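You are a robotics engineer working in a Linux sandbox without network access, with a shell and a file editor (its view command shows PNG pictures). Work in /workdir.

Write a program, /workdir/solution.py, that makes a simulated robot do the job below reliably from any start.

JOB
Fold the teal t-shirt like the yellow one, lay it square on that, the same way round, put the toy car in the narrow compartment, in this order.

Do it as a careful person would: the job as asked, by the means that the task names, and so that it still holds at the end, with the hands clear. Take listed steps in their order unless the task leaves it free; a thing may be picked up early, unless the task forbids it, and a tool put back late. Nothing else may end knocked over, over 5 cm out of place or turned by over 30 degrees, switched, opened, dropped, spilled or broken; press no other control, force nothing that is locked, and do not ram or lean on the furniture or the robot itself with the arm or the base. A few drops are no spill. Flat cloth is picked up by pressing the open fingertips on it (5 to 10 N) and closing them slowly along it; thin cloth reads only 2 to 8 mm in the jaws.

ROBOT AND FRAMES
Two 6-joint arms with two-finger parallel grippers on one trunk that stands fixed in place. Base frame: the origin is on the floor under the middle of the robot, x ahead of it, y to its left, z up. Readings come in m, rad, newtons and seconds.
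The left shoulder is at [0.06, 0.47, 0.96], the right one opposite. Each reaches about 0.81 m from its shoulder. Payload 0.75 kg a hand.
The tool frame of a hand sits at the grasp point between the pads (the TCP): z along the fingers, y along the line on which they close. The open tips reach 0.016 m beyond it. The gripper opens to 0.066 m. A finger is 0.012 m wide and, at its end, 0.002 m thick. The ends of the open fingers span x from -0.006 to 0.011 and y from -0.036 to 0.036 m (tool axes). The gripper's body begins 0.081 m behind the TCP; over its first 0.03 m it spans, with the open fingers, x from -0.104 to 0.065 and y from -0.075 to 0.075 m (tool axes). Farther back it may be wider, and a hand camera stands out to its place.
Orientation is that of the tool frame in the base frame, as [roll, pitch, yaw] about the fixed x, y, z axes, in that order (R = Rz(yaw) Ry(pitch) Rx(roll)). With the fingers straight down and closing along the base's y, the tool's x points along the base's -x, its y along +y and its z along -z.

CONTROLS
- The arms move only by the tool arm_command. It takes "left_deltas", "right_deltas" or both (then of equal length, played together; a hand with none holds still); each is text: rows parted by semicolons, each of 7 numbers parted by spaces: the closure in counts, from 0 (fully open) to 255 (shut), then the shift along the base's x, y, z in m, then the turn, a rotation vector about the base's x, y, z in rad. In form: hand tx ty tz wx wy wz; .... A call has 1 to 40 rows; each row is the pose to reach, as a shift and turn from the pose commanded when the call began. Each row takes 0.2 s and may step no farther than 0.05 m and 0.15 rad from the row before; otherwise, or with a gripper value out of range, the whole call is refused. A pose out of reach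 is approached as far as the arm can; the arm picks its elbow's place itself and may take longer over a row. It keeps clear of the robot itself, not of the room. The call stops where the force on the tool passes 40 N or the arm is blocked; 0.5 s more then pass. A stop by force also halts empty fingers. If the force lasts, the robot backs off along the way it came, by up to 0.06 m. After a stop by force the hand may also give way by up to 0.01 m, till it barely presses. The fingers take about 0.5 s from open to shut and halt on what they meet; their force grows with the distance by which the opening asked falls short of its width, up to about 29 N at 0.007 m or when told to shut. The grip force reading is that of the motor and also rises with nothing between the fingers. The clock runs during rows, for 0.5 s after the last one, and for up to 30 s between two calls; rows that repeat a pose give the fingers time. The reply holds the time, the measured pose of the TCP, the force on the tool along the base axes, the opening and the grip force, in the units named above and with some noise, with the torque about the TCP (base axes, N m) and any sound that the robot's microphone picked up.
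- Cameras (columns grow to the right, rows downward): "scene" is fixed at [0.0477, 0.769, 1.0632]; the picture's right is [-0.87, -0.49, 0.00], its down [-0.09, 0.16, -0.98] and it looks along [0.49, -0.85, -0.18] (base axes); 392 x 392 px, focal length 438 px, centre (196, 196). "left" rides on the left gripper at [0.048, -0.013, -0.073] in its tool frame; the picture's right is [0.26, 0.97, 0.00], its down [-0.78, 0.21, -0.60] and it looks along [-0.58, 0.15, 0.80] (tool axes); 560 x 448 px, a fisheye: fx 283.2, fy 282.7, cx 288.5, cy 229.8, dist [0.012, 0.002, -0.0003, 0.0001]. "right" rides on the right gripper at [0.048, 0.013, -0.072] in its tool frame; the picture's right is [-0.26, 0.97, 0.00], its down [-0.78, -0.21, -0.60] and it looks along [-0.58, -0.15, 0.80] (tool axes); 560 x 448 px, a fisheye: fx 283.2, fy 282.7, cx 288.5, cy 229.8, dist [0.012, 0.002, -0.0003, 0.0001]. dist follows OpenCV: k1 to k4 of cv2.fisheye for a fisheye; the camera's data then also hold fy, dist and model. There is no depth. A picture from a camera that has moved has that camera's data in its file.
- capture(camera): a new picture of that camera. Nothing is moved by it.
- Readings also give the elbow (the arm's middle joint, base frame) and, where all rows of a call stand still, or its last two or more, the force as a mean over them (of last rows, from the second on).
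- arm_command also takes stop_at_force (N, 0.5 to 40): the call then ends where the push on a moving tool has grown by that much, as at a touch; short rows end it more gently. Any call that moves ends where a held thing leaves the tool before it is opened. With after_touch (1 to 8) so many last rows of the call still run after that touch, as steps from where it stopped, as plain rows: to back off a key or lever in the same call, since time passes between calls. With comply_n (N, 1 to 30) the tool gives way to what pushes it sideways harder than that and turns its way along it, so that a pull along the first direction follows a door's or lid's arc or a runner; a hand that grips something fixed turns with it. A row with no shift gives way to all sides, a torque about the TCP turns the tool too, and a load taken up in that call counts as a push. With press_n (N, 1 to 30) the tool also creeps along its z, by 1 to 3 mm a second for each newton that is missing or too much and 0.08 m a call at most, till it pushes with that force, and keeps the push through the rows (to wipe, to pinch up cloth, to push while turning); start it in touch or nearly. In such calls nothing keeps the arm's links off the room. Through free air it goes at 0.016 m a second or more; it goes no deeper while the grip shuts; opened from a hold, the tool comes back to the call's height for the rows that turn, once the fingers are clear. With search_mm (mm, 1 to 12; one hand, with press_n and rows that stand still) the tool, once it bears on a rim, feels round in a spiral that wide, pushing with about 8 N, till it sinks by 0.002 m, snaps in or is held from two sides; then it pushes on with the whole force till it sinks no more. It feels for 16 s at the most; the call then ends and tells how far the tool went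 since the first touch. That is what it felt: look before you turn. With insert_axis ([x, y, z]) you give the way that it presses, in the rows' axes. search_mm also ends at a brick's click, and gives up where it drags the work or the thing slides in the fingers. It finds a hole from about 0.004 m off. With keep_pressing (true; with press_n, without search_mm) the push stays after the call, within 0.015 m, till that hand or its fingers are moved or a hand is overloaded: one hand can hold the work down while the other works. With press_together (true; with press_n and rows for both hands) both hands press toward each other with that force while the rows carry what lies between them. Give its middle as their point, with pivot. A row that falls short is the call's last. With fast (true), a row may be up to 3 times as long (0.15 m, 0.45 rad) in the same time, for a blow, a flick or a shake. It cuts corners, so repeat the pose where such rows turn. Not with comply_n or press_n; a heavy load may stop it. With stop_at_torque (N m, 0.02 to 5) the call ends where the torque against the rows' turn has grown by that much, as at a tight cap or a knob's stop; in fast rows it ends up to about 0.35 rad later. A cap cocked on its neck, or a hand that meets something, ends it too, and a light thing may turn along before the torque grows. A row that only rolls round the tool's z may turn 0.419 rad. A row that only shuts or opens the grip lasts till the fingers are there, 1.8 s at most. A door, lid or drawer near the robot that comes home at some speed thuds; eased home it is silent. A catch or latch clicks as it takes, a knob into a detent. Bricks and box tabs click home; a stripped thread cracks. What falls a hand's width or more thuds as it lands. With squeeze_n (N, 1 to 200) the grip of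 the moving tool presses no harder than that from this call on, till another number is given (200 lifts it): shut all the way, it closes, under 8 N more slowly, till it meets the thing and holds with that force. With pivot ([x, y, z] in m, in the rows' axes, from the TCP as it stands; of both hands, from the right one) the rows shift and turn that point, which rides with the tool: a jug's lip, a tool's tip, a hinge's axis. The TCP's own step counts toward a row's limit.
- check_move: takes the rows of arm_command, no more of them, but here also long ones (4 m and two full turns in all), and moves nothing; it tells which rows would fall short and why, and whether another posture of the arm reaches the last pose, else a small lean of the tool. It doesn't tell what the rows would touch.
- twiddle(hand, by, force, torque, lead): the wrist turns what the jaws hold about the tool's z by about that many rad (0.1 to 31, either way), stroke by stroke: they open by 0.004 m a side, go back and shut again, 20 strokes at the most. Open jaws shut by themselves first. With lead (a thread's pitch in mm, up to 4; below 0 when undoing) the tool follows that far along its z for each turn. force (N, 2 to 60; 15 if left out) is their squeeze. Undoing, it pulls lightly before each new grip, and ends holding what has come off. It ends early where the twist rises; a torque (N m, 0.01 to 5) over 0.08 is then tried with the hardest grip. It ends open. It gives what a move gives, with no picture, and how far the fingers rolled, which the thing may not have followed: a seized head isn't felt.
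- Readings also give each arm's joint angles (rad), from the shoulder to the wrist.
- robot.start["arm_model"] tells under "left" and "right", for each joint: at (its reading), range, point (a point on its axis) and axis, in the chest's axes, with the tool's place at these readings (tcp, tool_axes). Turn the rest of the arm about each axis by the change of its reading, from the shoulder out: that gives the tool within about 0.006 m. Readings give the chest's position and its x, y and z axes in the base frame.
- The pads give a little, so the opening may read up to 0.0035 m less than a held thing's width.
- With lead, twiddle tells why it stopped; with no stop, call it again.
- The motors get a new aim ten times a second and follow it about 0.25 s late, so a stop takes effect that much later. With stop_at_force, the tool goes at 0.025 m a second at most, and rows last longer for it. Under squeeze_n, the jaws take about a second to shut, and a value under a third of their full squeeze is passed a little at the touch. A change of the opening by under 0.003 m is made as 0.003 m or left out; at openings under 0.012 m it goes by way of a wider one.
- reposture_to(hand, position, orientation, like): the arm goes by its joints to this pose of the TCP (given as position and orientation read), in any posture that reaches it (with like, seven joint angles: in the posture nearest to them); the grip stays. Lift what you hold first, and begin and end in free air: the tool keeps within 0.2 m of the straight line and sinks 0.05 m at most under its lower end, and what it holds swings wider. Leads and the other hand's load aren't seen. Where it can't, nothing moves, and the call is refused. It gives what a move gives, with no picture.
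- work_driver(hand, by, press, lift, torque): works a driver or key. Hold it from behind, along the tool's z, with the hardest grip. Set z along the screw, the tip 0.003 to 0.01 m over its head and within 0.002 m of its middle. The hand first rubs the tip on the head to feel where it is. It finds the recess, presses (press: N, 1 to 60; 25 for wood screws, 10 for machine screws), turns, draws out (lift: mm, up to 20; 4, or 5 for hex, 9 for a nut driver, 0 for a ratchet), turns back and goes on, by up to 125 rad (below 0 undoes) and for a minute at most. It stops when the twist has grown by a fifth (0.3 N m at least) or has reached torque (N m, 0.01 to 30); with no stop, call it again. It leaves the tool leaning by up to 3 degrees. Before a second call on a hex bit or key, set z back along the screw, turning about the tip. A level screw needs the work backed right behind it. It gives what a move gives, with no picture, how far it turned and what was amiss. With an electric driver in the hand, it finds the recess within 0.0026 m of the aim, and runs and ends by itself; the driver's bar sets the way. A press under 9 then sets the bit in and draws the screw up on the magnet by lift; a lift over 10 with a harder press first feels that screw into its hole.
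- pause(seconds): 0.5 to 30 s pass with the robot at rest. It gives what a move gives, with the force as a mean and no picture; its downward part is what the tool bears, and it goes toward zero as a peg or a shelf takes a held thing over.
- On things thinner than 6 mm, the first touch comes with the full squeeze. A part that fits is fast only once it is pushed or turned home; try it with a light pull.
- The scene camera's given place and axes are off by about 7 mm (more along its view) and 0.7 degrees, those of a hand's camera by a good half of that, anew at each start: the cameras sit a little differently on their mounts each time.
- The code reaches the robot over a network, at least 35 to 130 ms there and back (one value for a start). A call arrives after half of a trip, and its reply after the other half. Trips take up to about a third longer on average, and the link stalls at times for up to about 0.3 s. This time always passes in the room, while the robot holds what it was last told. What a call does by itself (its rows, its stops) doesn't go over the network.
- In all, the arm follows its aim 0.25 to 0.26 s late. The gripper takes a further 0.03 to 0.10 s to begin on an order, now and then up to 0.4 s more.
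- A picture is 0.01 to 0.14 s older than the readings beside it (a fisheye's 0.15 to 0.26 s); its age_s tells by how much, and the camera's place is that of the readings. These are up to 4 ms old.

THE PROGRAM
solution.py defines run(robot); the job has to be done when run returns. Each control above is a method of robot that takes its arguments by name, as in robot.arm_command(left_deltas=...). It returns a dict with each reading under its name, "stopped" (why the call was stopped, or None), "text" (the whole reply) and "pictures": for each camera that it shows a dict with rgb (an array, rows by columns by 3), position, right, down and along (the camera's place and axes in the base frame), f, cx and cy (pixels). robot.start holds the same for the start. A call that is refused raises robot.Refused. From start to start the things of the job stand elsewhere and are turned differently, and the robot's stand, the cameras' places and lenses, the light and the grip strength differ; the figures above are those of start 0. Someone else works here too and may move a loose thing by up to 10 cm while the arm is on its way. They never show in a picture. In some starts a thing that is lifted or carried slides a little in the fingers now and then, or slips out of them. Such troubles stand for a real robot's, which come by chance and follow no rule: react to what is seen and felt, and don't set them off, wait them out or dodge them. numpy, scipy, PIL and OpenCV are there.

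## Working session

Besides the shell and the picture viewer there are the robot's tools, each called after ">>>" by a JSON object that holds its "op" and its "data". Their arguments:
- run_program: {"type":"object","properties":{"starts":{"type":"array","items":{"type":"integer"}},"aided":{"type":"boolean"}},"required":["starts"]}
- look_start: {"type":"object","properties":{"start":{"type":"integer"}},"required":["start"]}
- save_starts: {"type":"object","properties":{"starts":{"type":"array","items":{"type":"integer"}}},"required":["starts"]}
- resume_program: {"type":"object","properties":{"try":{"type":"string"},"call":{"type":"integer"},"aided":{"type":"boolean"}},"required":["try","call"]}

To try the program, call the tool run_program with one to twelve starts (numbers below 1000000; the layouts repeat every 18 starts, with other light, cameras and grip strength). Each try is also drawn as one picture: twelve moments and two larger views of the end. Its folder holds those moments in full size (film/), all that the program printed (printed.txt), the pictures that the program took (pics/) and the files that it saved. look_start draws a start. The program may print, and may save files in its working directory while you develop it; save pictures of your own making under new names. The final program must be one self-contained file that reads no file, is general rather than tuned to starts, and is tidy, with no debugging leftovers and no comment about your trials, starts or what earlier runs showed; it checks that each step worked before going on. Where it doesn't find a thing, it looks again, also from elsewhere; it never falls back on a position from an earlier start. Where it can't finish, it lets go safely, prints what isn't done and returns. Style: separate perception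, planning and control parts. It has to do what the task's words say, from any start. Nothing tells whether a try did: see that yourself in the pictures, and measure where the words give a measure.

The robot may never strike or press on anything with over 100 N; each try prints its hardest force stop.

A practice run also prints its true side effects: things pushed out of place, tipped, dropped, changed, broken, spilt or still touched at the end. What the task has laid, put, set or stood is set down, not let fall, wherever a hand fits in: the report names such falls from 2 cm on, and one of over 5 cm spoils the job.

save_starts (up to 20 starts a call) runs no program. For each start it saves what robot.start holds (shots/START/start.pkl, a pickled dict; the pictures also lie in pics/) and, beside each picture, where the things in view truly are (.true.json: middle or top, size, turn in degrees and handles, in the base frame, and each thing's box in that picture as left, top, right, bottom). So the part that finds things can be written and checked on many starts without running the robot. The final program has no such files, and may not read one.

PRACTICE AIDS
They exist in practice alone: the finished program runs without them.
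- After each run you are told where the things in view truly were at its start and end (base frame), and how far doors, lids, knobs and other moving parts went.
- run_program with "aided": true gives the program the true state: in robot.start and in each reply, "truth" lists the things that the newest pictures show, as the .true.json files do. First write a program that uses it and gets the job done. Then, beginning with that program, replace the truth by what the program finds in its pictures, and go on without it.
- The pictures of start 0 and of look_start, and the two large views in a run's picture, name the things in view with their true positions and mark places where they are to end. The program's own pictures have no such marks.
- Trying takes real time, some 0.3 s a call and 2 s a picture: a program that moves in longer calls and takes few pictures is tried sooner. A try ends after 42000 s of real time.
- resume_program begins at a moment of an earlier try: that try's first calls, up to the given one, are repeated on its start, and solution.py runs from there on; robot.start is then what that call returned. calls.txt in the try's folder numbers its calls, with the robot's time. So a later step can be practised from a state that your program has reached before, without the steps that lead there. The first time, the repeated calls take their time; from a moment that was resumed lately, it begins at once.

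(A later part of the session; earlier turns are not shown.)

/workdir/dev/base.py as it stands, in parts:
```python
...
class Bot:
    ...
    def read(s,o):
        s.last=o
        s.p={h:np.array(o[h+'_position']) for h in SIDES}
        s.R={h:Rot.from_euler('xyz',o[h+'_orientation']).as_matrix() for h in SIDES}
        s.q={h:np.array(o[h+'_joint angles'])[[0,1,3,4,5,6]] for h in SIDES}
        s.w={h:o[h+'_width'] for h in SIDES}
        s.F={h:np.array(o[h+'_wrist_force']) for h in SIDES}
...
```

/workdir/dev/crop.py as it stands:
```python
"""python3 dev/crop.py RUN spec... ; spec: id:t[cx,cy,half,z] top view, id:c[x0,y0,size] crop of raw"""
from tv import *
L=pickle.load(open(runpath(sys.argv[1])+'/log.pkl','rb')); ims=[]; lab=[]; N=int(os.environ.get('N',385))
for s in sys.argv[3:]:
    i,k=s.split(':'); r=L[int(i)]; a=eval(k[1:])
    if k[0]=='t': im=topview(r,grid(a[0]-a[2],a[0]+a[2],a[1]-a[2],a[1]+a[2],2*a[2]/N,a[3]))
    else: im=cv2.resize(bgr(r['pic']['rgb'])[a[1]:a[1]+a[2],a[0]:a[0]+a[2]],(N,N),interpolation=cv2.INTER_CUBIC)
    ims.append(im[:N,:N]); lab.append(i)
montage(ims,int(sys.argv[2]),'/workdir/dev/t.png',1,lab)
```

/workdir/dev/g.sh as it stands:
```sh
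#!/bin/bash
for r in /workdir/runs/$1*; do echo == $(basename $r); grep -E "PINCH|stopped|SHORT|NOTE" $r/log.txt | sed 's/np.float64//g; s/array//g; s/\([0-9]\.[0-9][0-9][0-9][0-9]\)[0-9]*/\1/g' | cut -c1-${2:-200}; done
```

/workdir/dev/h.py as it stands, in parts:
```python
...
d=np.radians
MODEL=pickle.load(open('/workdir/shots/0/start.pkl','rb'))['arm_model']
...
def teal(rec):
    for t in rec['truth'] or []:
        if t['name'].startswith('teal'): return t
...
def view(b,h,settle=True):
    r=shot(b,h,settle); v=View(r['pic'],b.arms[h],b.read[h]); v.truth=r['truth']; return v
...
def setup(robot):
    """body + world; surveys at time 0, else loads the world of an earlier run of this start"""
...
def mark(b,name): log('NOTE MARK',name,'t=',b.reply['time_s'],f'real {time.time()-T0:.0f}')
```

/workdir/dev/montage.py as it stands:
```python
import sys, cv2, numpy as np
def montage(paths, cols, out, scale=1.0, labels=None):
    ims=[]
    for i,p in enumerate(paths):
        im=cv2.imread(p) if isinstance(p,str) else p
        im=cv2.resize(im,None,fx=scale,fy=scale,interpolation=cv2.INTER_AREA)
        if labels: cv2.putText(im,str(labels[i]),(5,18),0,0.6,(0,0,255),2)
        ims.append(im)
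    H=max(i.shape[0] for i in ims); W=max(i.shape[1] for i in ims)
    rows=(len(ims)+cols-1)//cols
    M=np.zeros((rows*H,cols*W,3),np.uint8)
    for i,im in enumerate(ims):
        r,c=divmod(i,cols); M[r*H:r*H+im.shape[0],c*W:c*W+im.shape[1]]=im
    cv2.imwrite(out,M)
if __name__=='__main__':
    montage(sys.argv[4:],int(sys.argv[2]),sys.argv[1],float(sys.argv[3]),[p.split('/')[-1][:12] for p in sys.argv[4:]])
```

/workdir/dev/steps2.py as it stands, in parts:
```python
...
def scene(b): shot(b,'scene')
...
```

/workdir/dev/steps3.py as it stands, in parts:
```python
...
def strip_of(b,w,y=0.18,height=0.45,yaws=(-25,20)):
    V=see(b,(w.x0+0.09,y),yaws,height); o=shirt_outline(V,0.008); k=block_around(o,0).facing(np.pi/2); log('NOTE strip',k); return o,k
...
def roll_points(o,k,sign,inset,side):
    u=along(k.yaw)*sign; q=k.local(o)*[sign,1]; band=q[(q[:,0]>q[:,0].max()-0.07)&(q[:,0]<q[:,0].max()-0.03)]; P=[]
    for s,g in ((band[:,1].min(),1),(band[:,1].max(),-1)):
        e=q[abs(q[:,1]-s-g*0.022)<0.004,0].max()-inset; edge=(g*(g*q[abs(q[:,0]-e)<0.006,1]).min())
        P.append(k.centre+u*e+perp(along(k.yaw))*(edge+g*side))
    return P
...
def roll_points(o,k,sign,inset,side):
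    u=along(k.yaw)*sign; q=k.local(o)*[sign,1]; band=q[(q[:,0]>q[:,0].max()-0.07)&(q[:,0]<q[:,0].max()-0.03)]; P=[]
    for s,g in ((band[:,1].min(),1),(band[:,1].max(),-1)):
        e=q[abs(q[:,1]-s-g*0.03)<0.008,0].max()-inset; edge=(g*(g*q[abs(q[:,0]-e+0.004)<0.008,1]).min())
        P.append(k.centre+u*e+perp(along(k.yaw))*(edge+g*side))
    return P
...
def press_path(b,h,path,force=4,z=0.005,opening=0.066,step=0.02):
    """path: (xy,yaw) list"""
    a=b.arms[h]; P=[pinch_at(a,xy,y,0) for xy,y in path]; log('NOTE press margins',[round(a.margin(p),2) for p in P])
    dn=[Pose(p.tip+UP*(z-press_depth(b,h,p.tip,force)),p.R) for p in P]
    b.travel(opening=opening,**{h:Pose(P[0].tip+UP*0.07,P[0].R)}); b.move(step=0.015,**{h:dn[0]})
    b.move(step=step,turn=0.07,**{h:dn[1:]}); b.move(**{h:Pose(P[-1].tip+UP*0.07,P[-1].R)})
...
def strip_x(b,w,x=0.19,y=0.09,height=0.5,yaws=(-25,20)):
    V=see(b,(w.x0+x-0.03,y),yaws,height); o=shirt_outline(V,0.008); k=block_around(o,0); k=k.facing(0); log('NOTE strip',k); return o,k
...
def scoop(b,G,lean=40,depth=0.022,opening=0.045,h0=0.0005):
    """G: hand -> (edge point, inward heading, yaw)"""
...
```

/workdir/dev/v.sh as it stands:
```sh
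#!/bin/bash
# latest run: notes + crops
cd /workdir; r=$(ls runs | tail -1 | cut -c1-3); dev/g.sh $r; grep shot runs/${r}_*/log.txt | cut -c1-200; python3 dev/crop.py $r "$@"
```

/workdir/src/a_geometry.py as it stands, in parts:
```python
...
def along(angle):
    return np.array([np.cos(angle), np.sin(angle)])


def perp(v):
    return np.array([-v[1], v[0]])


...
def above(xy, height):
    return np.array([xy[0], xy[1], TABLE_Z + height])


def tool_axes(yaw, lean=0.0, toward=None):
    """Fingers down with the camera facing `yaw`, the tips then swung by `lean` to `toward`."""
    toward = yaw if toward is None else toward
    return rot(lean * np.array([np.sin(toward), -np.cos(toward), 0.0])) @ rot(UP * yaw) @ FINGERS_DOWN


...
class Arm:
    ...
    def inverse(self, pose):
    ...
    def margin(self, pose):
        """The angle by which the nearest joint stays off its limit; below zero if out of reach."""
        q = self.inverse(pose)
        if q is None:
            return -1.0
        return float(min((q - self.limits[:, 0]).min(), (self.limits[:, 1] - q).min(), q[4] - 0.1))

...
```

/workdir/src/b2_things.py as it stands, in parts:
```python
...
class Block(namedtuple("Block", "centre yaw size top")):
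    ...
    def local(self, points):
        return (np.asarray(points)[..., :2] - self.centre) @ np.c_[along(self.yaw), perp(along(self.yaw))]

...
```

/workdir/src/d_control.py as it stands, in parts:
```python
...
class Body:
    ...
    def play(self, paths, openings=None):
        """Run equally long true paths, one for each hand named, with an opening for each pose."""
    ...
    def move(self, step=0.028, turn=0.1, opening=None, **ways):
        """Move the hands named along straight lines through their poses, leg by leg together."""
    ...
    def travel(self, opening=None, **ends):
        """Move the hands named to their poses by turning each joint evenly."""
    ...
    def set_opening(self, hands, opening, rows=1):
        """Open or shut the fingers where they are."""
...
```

```bash
cd /workdir; N=400 dev/v.sh 4 "3:t[0.53,0.09,0.23,0.75]" "4:c[60,100,292]" "5:c[56,0,448]" "6:c[56,0,448]" "7:c[60,100,292]" "8:c[60,100,292]" "9:c[60,100,292]" "11:t[0.46,0.09,0.16,0.755]"
```

```text
== 040_start0
NOTE world Table(near=(0.3345), far=(1.0124), left=(0.4715)) -0.05
NOTE MARK setup t= 120.7 real 70
NOTE strip Block(centre=([0.5458, 0.1128]), yaw=(-0.5691), size=([0.3657, 0.1776]), top=0)
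NOTE press margins [0.16, 0.16, 0.16]
NOTE MARK turned t= 138.9 real 139
NOTE strip Block(centre=([0.5372, 0.1103]), yaw=(-0.3595), size=([0.3395, 0.1969]), top=0)
NOTE points [([0.4448, 0.2448]), ([0.3767, 0.1066])]
NOTE scoop margins [0.5, 0.16]
PINCH scoop left 0.0021 [0.4376 0.2252 0.7439]
PINCH scoop right 0.0032 [0.3858 0.1277 0.7477]
NOTE margins {'left': [0.53, 0.15, 0.83], 'right': [0.24, 0.4, 0.57]}
  t=160.8 (250s) left tip=[0.4177 0.2457 0.8711] e=[ 13.1  -5.6 -68.9] eR=[-37.3 -11.9 -14.4] w=0.0015 gf=17.2 F=[12.6, 0.5, -7.3]  SHORT  row 12 (row 12: joint 6 at its end (1 is at the shoulder); sh
  t=160.8 (250s) right tip=[0.355  0.1218 0.8716] e=[ 12.9  -6.4 -68.4] eR=[ -6.6 -15.5  20.4] w=0.003 gf=25.9 F=[1.1, 0.5, -7.5]  SHORT  row 12 (row 12: joint 6 at its end (1 is at the shoulder); sho
NOTE T 0.2342 {'left': 0.0015, 'right': 0.003}
NOTE margins {'left': [0.77, 0.54, 0.29], 'right': [0.53, 0.44, 0.3]}
  t=161.7 (269s) left tip=[0.4177 0.2461 0.8705] e=[-166.9   62.4    5.5] eR=[-44.  -82.8 -67.5] w=0.0015 gf=18.1 F=[12.4, 0.8, -8.7]  SHORT n: row 1 (row 1: joint 6 at its end (1 is at the shoulder);
  t=161.7 (269s) right tip=[0.3688 0.1189 0.8784] e=[-153.3   58.3   13.4] eR=[-28.1 -58.9  85.1] w=0.003 gf=25.9 F=[-6.4, -12.1, -0.9]  SHORT n: row 1 (row 1: joint 6 at its end (1 is at the shoulder
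NOTE margins {'left': [-1.0, -1.0], 'right': [0.15, 0.05]}
  shot 0 left truth [[0.724, 0.059, 0.749], [0.674, 0.012, 0.752], [0.502, 0.196, 0.747], [0.489, 0.159, 0.777]] [0.409, 0.207, 0.742] 0.52 0.781
  shot 1 left truth [[0.724, 0.059, 0.749], [0.674, 0.012, 0.752], [0.502, 0.196, 0.747], [0.489, 0.159, 0.777]] [0.409, 0.207, 0.742] 0.52 0.781
  shot 2 left truth [[0.704, 0.118, 0.749], [0.674, 0.053, 0.753], [0.501, 0.175, 0.747], [0.489, 0.132, 0.779]] [0.408, 0.183, 0.742] 0.47 0.792
  shot 3 left truth [[0.704, 0.118, 0.749], [0.674, 0.053, 0.753], [0.501, 0.175, 0.747], [0.489, 0.132, 0.779]] [0.408, 0.183, 0.742] 0.47 0.792
  shot 4 scene truth [[0.704, 0.118, 0.749], [0.674, 0.053, 0.753], [0.502, 0.175, 0.746], [0.488, 0.131, 0.778]] [0.415, 0.187, 0.742] 0.46 0.792
  shot 5 left truth [[0.704, 0.118, 0.749], [0.674, 0.053, 0.753], [0.504, 0.177, 0.746], [0.488, 0.134, 0.779]] [0.413, 0.193, 0.744] 0.46 0.792
  shot 6 right truth [[0.704, 0.118, 0.749], [0.674, 0.053, 0.753], [0.504, 0.177, 0.746], [0.488, 0.134, 0.779]] [0.413, 0.193, 0.744] 0.46 0.792
  shot 7 scene truth [[0.661, 0.11, 0.749], [0.624, 0.044, 0.754], [0.427, 0.186, 0.805], [0.469, 0.153, 0.76]] [0.381, 0.184, 0.869] 0.45 0.879
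  shot 8 scene truth [[0.661, 0.11, 0.749], [0.624, 0.044, 0.754], [0.447, 0.168, 0.802], [0.472, 0.16, 0.751]] [0.388, 0.181, 0.872] 0.44 0.885Traceback (most recent call last):
  File "/workdir/dev/crop.py", line 5, in <module>
    i,k=s.split(':'); r=L[int(i)]; a=eval(k[1:])
                        ~^^^^^^^^
IndexError: list index out of range
```

View /workdir/dev/t.png

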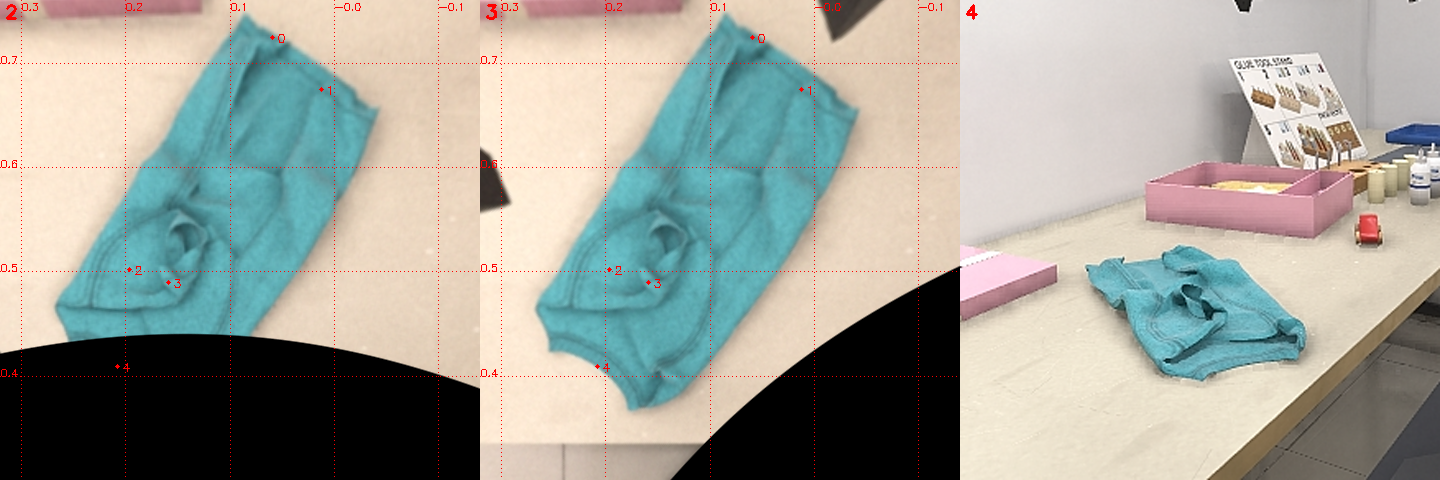

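```bash
cd /workdir; N=400 python3 dev/crop.py 040 3 "1:t[0.53,0.09,0.23,0.75]" "3:t[0.53,0.09,0.23,0.75]" "4:c[0,100,292]" "5:c[56,0,448]" "6:c[56,0,448]" "7:c[0,100,292]"; grep -v shot runs/040*/log.txt | sed -n 5,32p | cut -c1-170
```

```text
  t=126.8 (78s) left tip=[0.4232 0.103  1.1481] e=[ 1.  -0.7 -2.9] eR=[0.3 0.4 0.4] w=0.0655 gf=0.0 F=[-8.6, 8.2, -8.4]  
NOTE strip Block(centre=array([0.5458, 0.1128]), yaw=np.float64(-0.5691196554788052), size=array([0.3657, 0.1776]), top=0)
NOTE press margins [0.16, 0.16, 0.16]
  t=131.3 (82s) left tip=[0.5751 0.0918 0.8077] e=[-0.6  1.8 -4.8] eR=[0.1 0.6 0.4] w=0.0655 gf=0.2 F=[2.9, -2.8, 3.5]  
  t=133.0 (87s) left tip=[0.5777 0.0918 0.7427] e=[2.1 1.8 0.6] eR=[-0.  -0.2  0.3] w=0.0655 gf=0.2 F=[-10.0, 5.8, 7.2]  
  t=137.8 (130s) left tip=[0.561  0.0871 0.7438] e=[0.8 0.  2.2] eR=[-0.3 -0.   0.3] w=0.0655 gf=0.0 F=[-20.8, 14.9, 3.2]  
  t=138.9 (139s) left tip=[0.5593 0.0883 0.8041] e=[-0.9  1.2 -7.5] eR=[0.1 0.7 0. ] w=0.0655 gf=0.2 F=[-3.3, 2.1, -6.6]  
NOTE MARK turned t= 138.9 real 139
  t=141.5 (142s) left tip=[0.4245 0.0704 1.1448] e=[-0.3 -2.2 -6.3] eR=[0.5 0.4 0.1] w=0.0655 gf=0.0 F=[-0.4, 2.4, -8.2]  
  t=144.8 (145s) left tip=[0.4238 0.1028 1.1479] e=[ 1.7 -1.  -3.1] eR=[0.1 0.3 0.3] w=0.0655 gf=0.0 F=[4.6, -5.5, 7.7]  
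NOTE strip Block(centre=array([0.5372, 0.1103]), yaw=np.float64(-0.3595278124251333), size=array([0.3395, 0.1969]), top=0)
NOTE points [array([0.4448, 0.2448]), array([0.3767, 0.1066])]
NOTE scoop margins [0.5, 0.16]
  t=151.5 (151s) left tip=[0.4499 0.2575 0.8124] e=[ 0.6  0.7 -2.1] eR=[ 0.3  0.2 -0. ] w=0.0446 gf=0.1 F=[2.0, -0.2, 3.8]  
  t=151.5 (151s) right tip=[0.3707 0.0942 0.8103] e=[-1.3 -0.4 -4.1] eR=[-0.4  0.5  0.1] w=0.045 gf=0.1 F=[-7.4, -11.0, 4.6]  
  t=153.2 (153s) left tip=[0.4435 0.2421 0.7545] e=[-0.3  0.4 -0.4] eR=[ 0.3  0.2 -0.1] w=0.0445 gf=0.1 F=[-7.4, 4.8, 6.9]  
  t=153.2 (153s) right tip=[0.3779 0.1109 0.7598] e=[0.1 1.2 4.8] eR=[0.4 0.2 0. ] w=0.0452 gf=0.5 F=[-11.0, -17.8, 14.2]  
  t=154.6 (159s) left tip=[0.4319 0.2087 0.7551] e=[0.9 0.6 0.2] eR=[ 0.2 -0.   0.2] w=0.0446 gf=0.0 F=[10.4, -2.6, -4.3]  
  t=154.6 (159s) right tip=[0.3919 0.1426 0.7597] e=[ 1.4 -0.8  4.7] eR=[ 0.2 -0.1 -0.2] w=0.0452 gf=0.6 F=[-11.9, -24.5, 12.4]  
  t=156.6 (179s) left tip=[0.4376 0.2252 0.7439] e=[ 0.5  1.  -2.6] eR=[0.3 0.3 0. ] w=0.0021 gf=18.0 F=[3.6, -2.4, -6.0]  
  t=156.6 (179s) right tip=[0.3858 0.1277 0.7477] e=[1.4 0.4 1.2] eR=[ 0.3 -0.2 -0.2] w=0.0032 gf=26.9 F=[9.9, 16.2, -2.1]  
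PINCH scoop left 0.0021 [0.4376 0.2252 0.7439]
PINCH scoop right 0.0032 [0.3858 0.1277 0.7477]
NOTE margins {'left': [0.53, 0.15, 0.83], 'right': [0.24, 0.4, 0.57]}
  t=160.8 (250s) left tip=[0.4177 0.2457 0.8711] e=[ 13.1  -5.6 -68.9] eR=[-37.3 -11.9 -14.4] w=0.0015 gf=17.2 F=[12.6, 0.5, -7.3]  SHORT  row 12 (row 12: joint 6 at its 
right_position: [0.3518, 0.1136, 0.8857]
right_orientation: [-2.604, 0.463, -1.0]
right_wrist_force: [1.1, 0
```

View /workdir/dev/t.png

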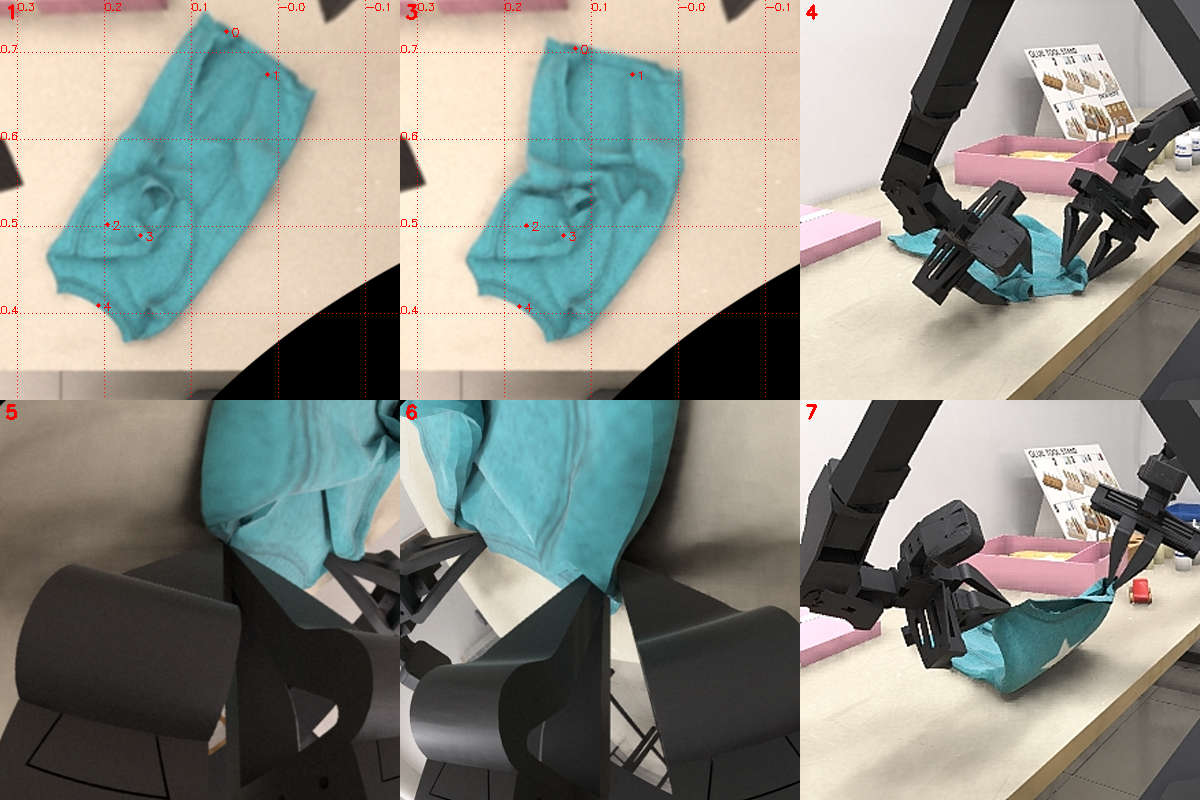

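```bash
cd /workdir; cat > dev/t_r.py <<'E'
from h import *
A={h:Arm(MODEL[h],np.array([0,0,0.96])) for h in HANDS}
def q(h,p,yaw,lean,to):
    x=A[h].inverse(Pose(np.array(p),tool_axes(d(yaw),d(lean),d(to)))); return None if x is None else np.degrees(x).round().astype(int).tolist()
for ky in (0,-15):
  for p,to in (((0.37,0.25,0.74),-90),((0.37,0.25,0.74),-70),((0.33,0.2,0.94),-80),((0.55,0.18,0.77),-90),((0.55,0.18,0.77),-60)):
    print('L',ky,p,to,[q('left',p,y+ky,40,to+ky) for y in (-180,-90,0,90)])
  for p,to in (((0.35,0.10,0.74),90),((0.35,0.10,0.74),70),((0.33,0.04,0.94),80),((0.55,0.02,0.77),90),((0.55,0.02,0.77),60)):
    print('R',ky,p,to,[q('right',p,y+ky,40,to+ky) for y in (180,90,0,-90)])
E
python3 dev/t_r.py; grep -i -m3 "joint 6" -r runs/040*/log.txt | cut -c100-500
```

```text
L 0 (0.37, 0.25, 0.74) -90 [[15, 32, 126, 78, 40, 125], [15, 32, 126, 78, 40, -145], [15, 32, 126, 78, 40, -55], [15, 32, 126, 78, 40, 35]]
L 0 (0.37, 0.25, 0.74) -70 [[19, 29, 136, 110, 32, 93], [19, 29, 136, 110, 32, -177], [19, 29, 136, 110, 32, -87], [19, 29, 136, 110, 32, 3]]
L 0 (0.33, 0.2, 0.94) -80 [[28, -6, 129, 49, 42, 175], [28, -6, 129, 49, 42, -95], [28, -6, 129, 49, 42, -5], [28, -6, 129, 49, 42, 85]]
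L 0 (0.55, 0.18, 0.77) -90 [[17, 50, 75, 50, 53, 167], [17, 50, 75, 50, 53, -103], [17, 50, 75, 50, 53, -13], [17, 50, 75, 50, 53, 77]]
L 0 (0.55, 0.18, 0.77) -60 [[22, 41, 94, 65, 26, 146], [22, 41, 94, 65, 26, -124], [22, 41, 94, 65, 26, -34], [22, 41, 94, 65, 26, 56]]
R 0 (0.35, 0.1, 0.74) 90 [[56, 55, 72, 51, 28, -164], [56, 55, 72, 51, 28, -74], [56, 55, 72, 51, 28, 16], [56, 55, 72, 51, 28, 106]]
R 0 (0.35, 0.1, 0.74) 70 [[61, 52, 78, 29, 12, -146], [61, 52, 78, 29, 12, -56], [61, 52, 78, 29, 12, 34], [61, 52, 78, 29, 12, 124]]
R 0 (0.33, 0.04, 0.94) 80 [[57, 22, 89, 27, 34, -141], [57, 22, 89, 27, 34, -51], [57, 22, 89, 27, 34, 39], [57, 22, 89, 27, 34, 129]]
R 0 (0.55, 0.02, 0.77) 90 [[36, 76, 21, 36, 62, -156], [36, 76, 21, 36, 62, -66], [36, 76, 21, 36, 62, 24], [36, 76, 21, 36, 62, 114]]
R 0 (0.55, 0.02, 0.77) 60 [[41, 59, 56, 25, 29, -157], [41, 59, 56, 25, 29, -67], [41, 59, 56, 25, 29, 23], [41, 59, 56, 25, 29, 113]]
L -15 (0.37, 0.25, 0.74) -90 [[14, 35, 118, 61, 47, 128], [14, 35, 118, 61, 47, -142], [14, 35, 118, 61, 47, -52], [14, 35, 118, 61, 47, 38]]
L -15 (0.37, 0.25, 0.74) -70 [[15, 31, 129, 85, 37, 102], [15, 31, 129, 85, 37, -168], [15, 31, 129, 85, 37, -78], [15, 31, 129, 85, 37, 12]]
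L -15 (0.33, 0.2, 0.94) -80 [[25, -1, 122, 48, 54, 162], [25, -1, 122, 48, 54, -108], [25, -1, 122, 48, 54, -18], [25, -1, 122, 48, 54, 72]]
L -15 (0.55, 0.18, 0.77) -90 [[17, 57, 61, 44, 68, 162], [17, 57, 61, 44, 68, -108], [17, 57, 61, 44, 68, -18], [17, 57, 61, 44, 68, 72]]
L -15 (0.55, 0.18, 0.77) -60 [[19, 45, 86, 57, 39, 141], [19, 45, 86, 57, 39, -129], [19, 45, 86, 57, 39, -39], [19, 45, 86, 57, 39, 51]]
R -15 (0.35, 0.1, 0.74) 90 [[60, 52, 77, 41, 15, -142], [60, 52, 77, 41, 15, -52], [60, 52, 77, 41, 15, 38], [60, 52, 77, 41, 15, 128]]
R -15 (0.35, 0.1, 0.74) 70 [[65, 52, 78, -32, 12, -70], [65, 52, 78, -32, 12, 20], [65, 52, 78, -32, 12, 110], [65, 52, 78, -32, 12, -160]]
R -15 (0.33, 0.04, 0.94) 80 [[61, 21, 92, 5, 28, -108], [61, 21, 92, 5, 28, -18], [61, 21, 92, 5, 28, 72], [61, 21, 92, 5, 28, 162]]
R -15 (0.55, 0.02, 0.77) 90 [[38, 64, 46, 35, 42, -148], [38, 64, 46, 35, 42, -58], [38, 64, 46, 35, 42, 32], [38, 64, 46, 35, 42, 122]]
R -15 (0.55, 0.02, 0.77) 60 [[45, 58, 59, 0, 24, -120], [45, 58, 59, 0, 24, -30], [45, 58, 59, 0, 24, 60], [45, 58, 59, 0, 24, 150]]
015 gf=17.2 F=[12.6, 0.5, -7.3]  SHORT  row 12 (row 12: joint 6 at its end (1 is at the shoulder); short by 0.004 m and 0.035 rad)
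003 gf=25.9 F=[1.1, 0.5, -7.5]  SHORT  row 12 (row 12: joint 6 at its end (1 is at the shoulder); short by 0.004 m and 0.035 rad)
0.0015 gf=18.1 F=[12.4, 0.8, -8.7]  SHORT n: row 1 (row 1: joint 6 at its end (1 is at the shoulder); short by 0.015 m and 0.14 rad)
```

```bash
cd /workdir; cat >> dev/steps3.py <<'E'
def swing_strip(b,w,s=0.085,arm=0.205,pull=0.075,end=-8):
    o,k=strip_of(b,w); u=along(k.yaw); p=k.centre+u*(s-k.size[0]/2); pivot=p+u*arm; a0=k.yaw-np.pi; path=[]
    for t in np.linspace(0,1,9):
        a=a0+(rad(end)-a0)*t
        if 0<t<0.4: pivot=pivot+along(a)*pull/3
        path.append((pivot+along(a)*arm,a))
    log('NOTE swing',path[-1]); press_path(b,'left',path)
def collar_flip(b,w,inset=0.014,top=0.2,lean=40):
    o,k=strip_x(b,w,y=0.13); u=along(k.yaw); P=roll_points(o,k,-1,inset,0)[::-1]; log('NOTE points',P)
    A=(k.yaw-np.pi/2,k.yaw+np.pi/2); Y=(k.yaw,k.yaw)
    scoop(b,{h:(p,a,y) for h,p,a,y in zip(HANDS,P,A,Y)})
    p=[q+along(a)*0.006 for q,a in zip(P,A)]; side=np.array([0,-0.02])
    def pose(h,tip,yaw,a,g):
        opts=[Pose(tip,tool_axes(yaw,rad(ln),a+g*rad(sw))) for sw in range(0,50,5) for ln in (lean,lean+5,lean+10)]
        return max(opts,key=lambda P:min(b.arms[h].margin(P),0.1))
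    def go(legs):
        W={h:[pose(h,above(q+u*s+side*(z>0.031 or s>0),z),y+g*rad(t)*m,a,g) for s,z,t in legs] for h,q,y,a,g,m in zip(HANDS,p,Y,A,(1,-1),(0.94,0.8))}
        log('NOTE margins',{h:[round(b.arms[h].margin(x),2) for x in W[h]] for h in W}); b.move(step=0.025,turn=0.13,**W)
    go([(0,0.03,0),(-0.025,0.12,40),(-0.05,top,75)]); scene(b); c=np.mean(teal(SHOTS[-1])['own_corners'][:2],0)
    T=(c[:2]-p[1])@u-0.025; log('NOTE T',T,b.width)
    go([(0.1*T,top,110),(0.35*T,top-0.025,140),(0.65*T,0.125,165)]); scene(b); go([(0.9*T,0.06,180),(T,0.025,180)]); scene(b)
    b.set_opening(list(HANDS),0.025); b.move(step=0.015,**{h:[Pose(b.aim[h].tip-b.aim[h].R[:,2]*0.04,b.aim[h].R),Pose(b.aim[h].tip-b.aim[h].R[:,2]*0.05+UP*0.08,b.aim[h].R)] for h in HANDS}); b.travel(right=PARK)
E
cat > solution.py <<'E'
import sys; sys.path.insert(0,'/workdir/dev')
from steps3 import *
def run(robot):
    b,w=setup(robot); mark(b,'setup')
    swing_strip(b,w); mark(b,'turned')
    collar_flip(b,w); mark(b,'flipped')
    strip_x(b,w,0.12,0.09,0.35)
E
python3 - <<'E'
s=open('/workdir/dev/crop.py').read()
s=s.replace("    i,k=s.split(':'); r=","    i,k=s.split(':')\n    if int(i)>=len(L): continue\n    r=")
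open('/workdir/dev/crop.py','w').write(s)
E
```

```text
(no output)
```

>>> {"op": "resume_program", "data": {"try": "033_start0", "call": 53, "aided": true}}

```text
start 0: the program ran to its end; ended at 169 s after 40 calls; force stops 1, the hardest at 40 N; side effects: none; picture: runs/041_start0/film.png
truly, at the start (base frame, m): teal t-shirt middle [0.573, 0.34, 0.762], its own corners (two of the hem, then the upper outer ends) [[0.488, 0.322, 0.742], [0.578, 0.256, 0.741], [0.635, 0.278, 0.741], [0.464, 0.392, 0.741]], the middle of its top edge [0.634, 0.346, 0.742], 26% lying open; toy car middle [0.475, -0.253, 0.759], turned 115.0 degrees
truly, at the end (base frame, m): teal t-shirt middle [0.455, 0.129, 0.754], its own corners (two of the hem, then the upper outer ends) [[0.56, 0.19, 0.75], [0.534, 0.112, 0.752], [0.467, 0.05, 0.755], [0.475, 0.201, 0.758]], the middle of its top edge [0.536, 0.112, 0.757], 33% lying open; toy car middle [0.475, -0.253, 0.759], turned 115.0 degrees; narrow compartment top [0.601, -0.318, 0.77], turned -82.0 degrees; small glue bottle middle [0.485, -0.52, 0.793], turned -90.0 degrees; round paste brush middle [0.396, -0.554, 0.757], turned 0.0 degrees; spare roller sleeve middle [0.563, -0.495, 0.77], turned 90.0 degrees
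```

```bash
cd /workdir; N=400 dev/v.sh 4 "3:t[0.53,0.12,0.23,0.75]" "4:c[0,100,292]" "5:c[56,0,448]" "6:c[56,0,448]" "7:c[0,100,292]" "8:c[0,100,292]" "9:c[0,100,292]" "11:t[0.46,0.12,0.16,0.755]"
```

```text
== 041_start0
NOTE world Table(near=(0.3345), far=(1.0124), left=(0.4715)) -0.05
NOTE MARK setup t= 102.0 real 3
NOTE strip Block(centre=([0.4245, 0.1282]), yaw=(1.6106), size=([0.3868, 0.1782]), top=0)
NOTE swing (([0.6517, 0.1274]), (-0.1396))
NOTE press margins [0.17, 0.16, 0.16, 0.14, 0.13, 0.13, 0.13, 0.14, 0.16]
NOTE MARK turned t= 121.9 real 80
NOTE strip Block(centre=([0.5458, 0.1343]), yaw=(-0.0972), size=([0.3873, 0.1773]), top=0)
NOTE points [([0.3845, 0.2366]), ([0.361, 0.087])]
NOTE scoop margins [0.61, 0.22]
  t=135.8 (99s) left tip=[0.3879 0.2306 0.7559] e=[ 6.4 24.1  1. ] eR=[0.3 0.3 1.3] w=0.0446 gf=0.1 F=[3.8, -1.3, -1.0] stopped in row 3 (left hand): the force on the tool passed its limit at 40 N (th
  t=135.8 (99s) right tip=[0.3653 0.1036 0.7591] e=[  1.4 -13.5   4.1] eR=[ 0.7 -0.2 -0.3] w=0.0443 gf=0.0 F=[10.4, 14.6, -2.9] stopped in row 3 (left hand): the force on the tool passed its limit at 
PINCH scoop left 0.0013 [0.3848 0.2162 0.7495]
PINCH scoop right 0.0021 [0.3665 0.1074 0.7542]
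NOTE margins {'left': [0.67, 0.74, 0.88], 'right': [0.35, 0.42, 0.55]}
NOTE T 0.1527 {'left': 0.0013, 'right': 0.0021}
NOTE margins {'left': [0.96, 0.91, 0.6], 'right': [0.64, 0.42, 0.17]}
NOTE margins {'left': [0.41, 0.36], 'right': [0.19, 0.11]}
NOTE MARK flipped t= 158.0 real 218
NOTE strip Block(centre=([0.461 , 0.1366]), yaw=(-0.0900), size=([0.1942, 0.2338]), top=0)
  shot 0 left truth [[0.483, -0.056, 0.749], [0.417, -0.039, 0.75], [0.467, 0.225, 0.748], [0.432, 0.218, 0.774]] [0.422, 0.308, 0.742] 0.54 0.782
  shot 1 left truth [[0.483, -0.056, 0.749], [0.417, -0.039, 0.75], [0.467, 0.225, 0.748], [0.432, 0.218, 0.774]] [0.422, 0.308, 0.742] 0.54 0.782
  shot 2 left truth [[0.737, 0.164, 0.749], [0.711, 0.101, 0.752], [0.459, 0.189, 0.747], [0.462, 0.151, 0.776]] [0.37, 0.159, 0.742] 0.54 0.782
  shot 3 left truth [[0.737, 0.164, 0.749], [0.711, 0.101, 0.752], [0.459, 0.189, 0.747], [0.462, 0.151, 0.776]] [0.37, 0.159, 0.742] 0.54 0.782
  shot 4 scene truth [[0.737, 0.164, 0.749], [0.711, 0.101, 0.752], [0.459, 0.189, 0.747], [0.463, 0.15, 0.776]] [0.372, 0.159, 0.742] 0.53 0.781
  shot 5 left truth [[0.737, 0.164, 0.749], [0.711, 0.1, 0.752], [0.458, 0.189, 0.746], [0.463, 0.15, 0.777]] [0.369, 0.159, 0.742] 0.54 0.781
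  shot 6 right truth [[0.737, 0.164, 0.749], [0.711, 0.1, 0.752], [0.458, 0.189, 0.746], [0.463, 0.15, 0.777]] [0.369, 0.159, 0.742] 0.54 0.781
  shot 7 scene truth [[0.556, 0.182, 0.749], [0.535, 0.113, 0.752], [0.36, 0.18, 0.869], [0.4, 0.134, 0.847]] [0.322, 0.143, 0.942] 0.37 0.955
  shot 8 scene truth [[0.558, 0.189, 0.75], [0.537, 0.111, 0.754], [0.467, 0.051, 0.758], [0.472, 0.206, 0.767]] [0.482, 0.125, 0.872] 0.32 0.885
  shot 9 scene truth [[0.559, 0.189, 0.75], [0.536, 0.111, 0.754], [0.468, 0.051, 0.755], [0.475, 0.203, 0.759]] [0.535, 0.119, 0.772] 0.33 0.796
  shot 10 left truth [[0.56, 0.19, 0.75], [0.534, 0.112, 0.752], [0.467, 0.05, 0.755], [0.475, 0.201, 0.758]] [0.536, 0.112, 0.757] 0.33 0.794
  shot 11 left truth [[0.56, 0.19, 0.75], [0.534, 0.112, 0.752], [0.467, 0.05, 0.755], [0.475, 0.201, 0.758]] [0.536, 0.112, 0.757] 0.33 0.794
```

View /workdir/dev/t.png

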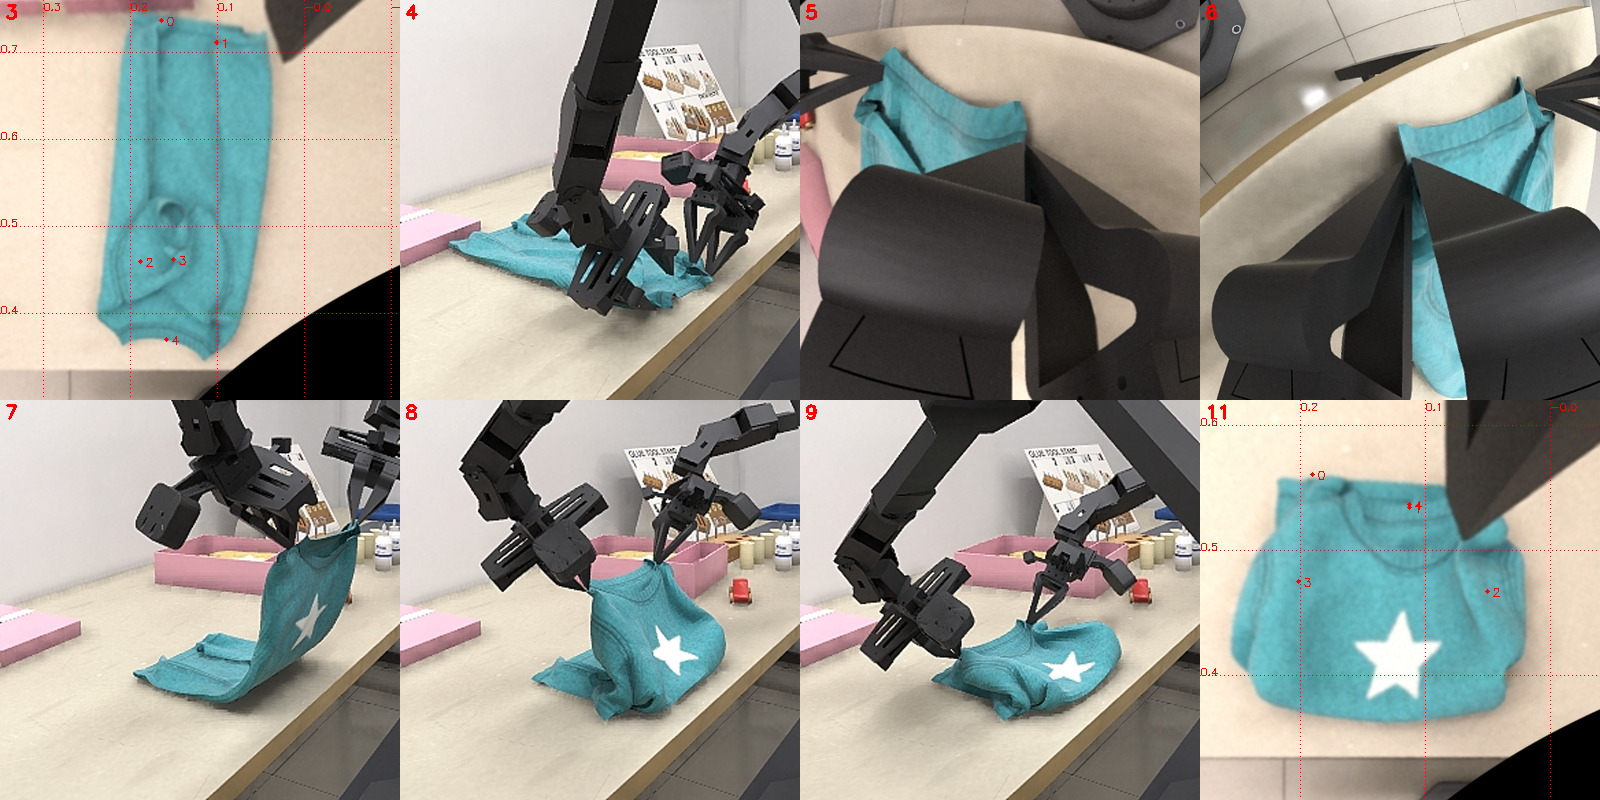

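```bash
cd /workdir; grep -n "" runs/041*/calls.txt | sed -n 58,68p; cat >> dev/steps3.py <<'E'
def side_points(o,k,s):
    """left and right edge of a strip lying along x, at s from its middle"""
    q=k.local(o); band=q[abs(q[:,0]-s)<0.005,1]
    return [k.centre+along(k.yaw)*s+perp(along(k.yaw))*e for e in (band.max(),band.min())]
def scoop(b,G,lean=40,depth=0.022,opening=0.045,look=True):
    """G: hand -> (edge point, inward heading, yaw)"""
    lean=rad(lean); z0={h:0 for h in G}
    def at(h,s,z,op):
        e,a,yaw=G[h]; R=tool_axes(yaw,lean,a); low=R[:,1]*-np.sign(R[2,1])
        return Pose(above(e+along(a)*s,z+z0[h])-low*op/2,R)
    log('NOTE scoop margins',[round(b.arms[h].margin(at(h,depth,0,opening)),2) for h in G])
    b.travel(opening=opening,**{h:at(h,-0.03,0.06,opening) for h in G})
    b.move(step=0.015,**{h:[at(h,-0.016,0.012,opening),at(h,-0.014,-0.005,opening)] for h in G})
    z0={h:b.pose(h).tip[2]-at(h,0,0,opening).tip[2] for h in G}; log('NOTE table',z0)
    b.move(step=0.01,**{h:[at(h,-0.014,0.001,opening),at(h,depth,0.003,opening)] for h in G})
    if look: scene(b)
    ops=list(np.linspace(opening,0,6)[1:])+[0,0]; b.play({h:[at(h,depth,0.003+0.0007*i,op) for i,op in enumerate(ops[1:]+[0])] for h in G},{h:ops for h in G})
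    for h in G: log('PINCH scoop',h,b.width[h],b.pose(h).tip); b.holding[h]=b.width[h]>EMPTY_WIDTH
    if look:
        for i,h in enumerate(G): view(b,h,i==0)
E
python3 - <<'E'
s=open('/workdir/dev/steps3.py').read()
i=s.rindex('def collar_flip')
t=s[i:].replace("inset=0.014,top","inset=0.05,top").replace("P=roll_points(o,k,-1,inset,0)[::-1]","P=side_points(o,k,inset-k.size[0]/2)").replace("@u-0.025;","@u-inset+0.005;").replace("top=0.2,","top=0.18,").replace("along(a)*0.006","along(a)*0.012")
open('/workdir/dev/steps3.py','w').write(s[:i]+t)
E
sed -i '/swing_strip/d' solution.py
```

```text
58:58 108.3 s pause
59:59 108.4 s capture
60:60 112.4 s arm_command
61:61 113.9 s arm_command
62:62 120.7 s arm_command
63:63 121.9 s arm_command
64:64 125.1 s arm_command
65:65 126.2 s pause
66:66 126.2 s capture
67:67 128.2 s arm_command
68:68 129.3 s pause
```

```bash
cd /workdir; ls; ls dev src; cat solution.py; wc -l src/*.py dev/*.py
```

```text
cal
dev
pics
runs
shots
solution.py
src
start0
dev:
__pycache__
ba.py
base.py
crop.py
dry.py
fric.py
g.sh
h.py
last.sh
layouts.py
lines.py
m0.png
m12.png
m6.png
montage.py
ms.png
mv.py
raw.py
show.py
steps.py
steps2.py
steps3.py
t.png
t1.png
t_cal.py
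t_col.py
t_kin.py
t_r.py
t_th.py
t_w.py
t_w2.py
t_x.py
t_y.py
top.py
tv.py
u.png
v.sh
viz.py

src:
a_geometry.py
b1_calibration.py
b2_things.py
b3_shirt.py
c_planning.py
d_control.py
import sys; sys.path.insert(0,'/workdir/dev')
from steps3 import *
def run(robot):
    b,w=setup(robot); mark(b,'setup')
    collar_flip(b,w); mark(b,'flipped')
    strip_x(b,w,0.12,0.09,0.35)
   206 src/a_geometry.py
   192 src/b1_calibration.py
   189 src/b2_things.py
   110 src/b3_shirt.py
    51 src/c_planning.py
   168 src/d_control.py
    96 dev/ba.py
   170 dev/base.py
    11 dev/crop.py
     1 dev/dry.py
    17 dev/fric.py
   164 dev/h.py
    23 dev/layouts.py
    60 dev/lines.py
    16 dev/montage.py
    20 dev/mv.py
     5 dev/raw.py
     7 dev/show.py
    78 dev/steps.py
   110 dev/steps2.py
   159 dev/steps3.py
    14 dev/t_cal.py
    23 dev/t_col.py
    15 dev/t_kin.py
     9 dev/t_r.py
     9 dev/t_th.py
    12 dev/t_w.py
     5 dev/t_w2.py
     5 dev/t_x.py
    10 dev/t_y.py
    15 dev/top.py
    23 dev/tv.py
    19 dev/viz.py
  2012 total
```

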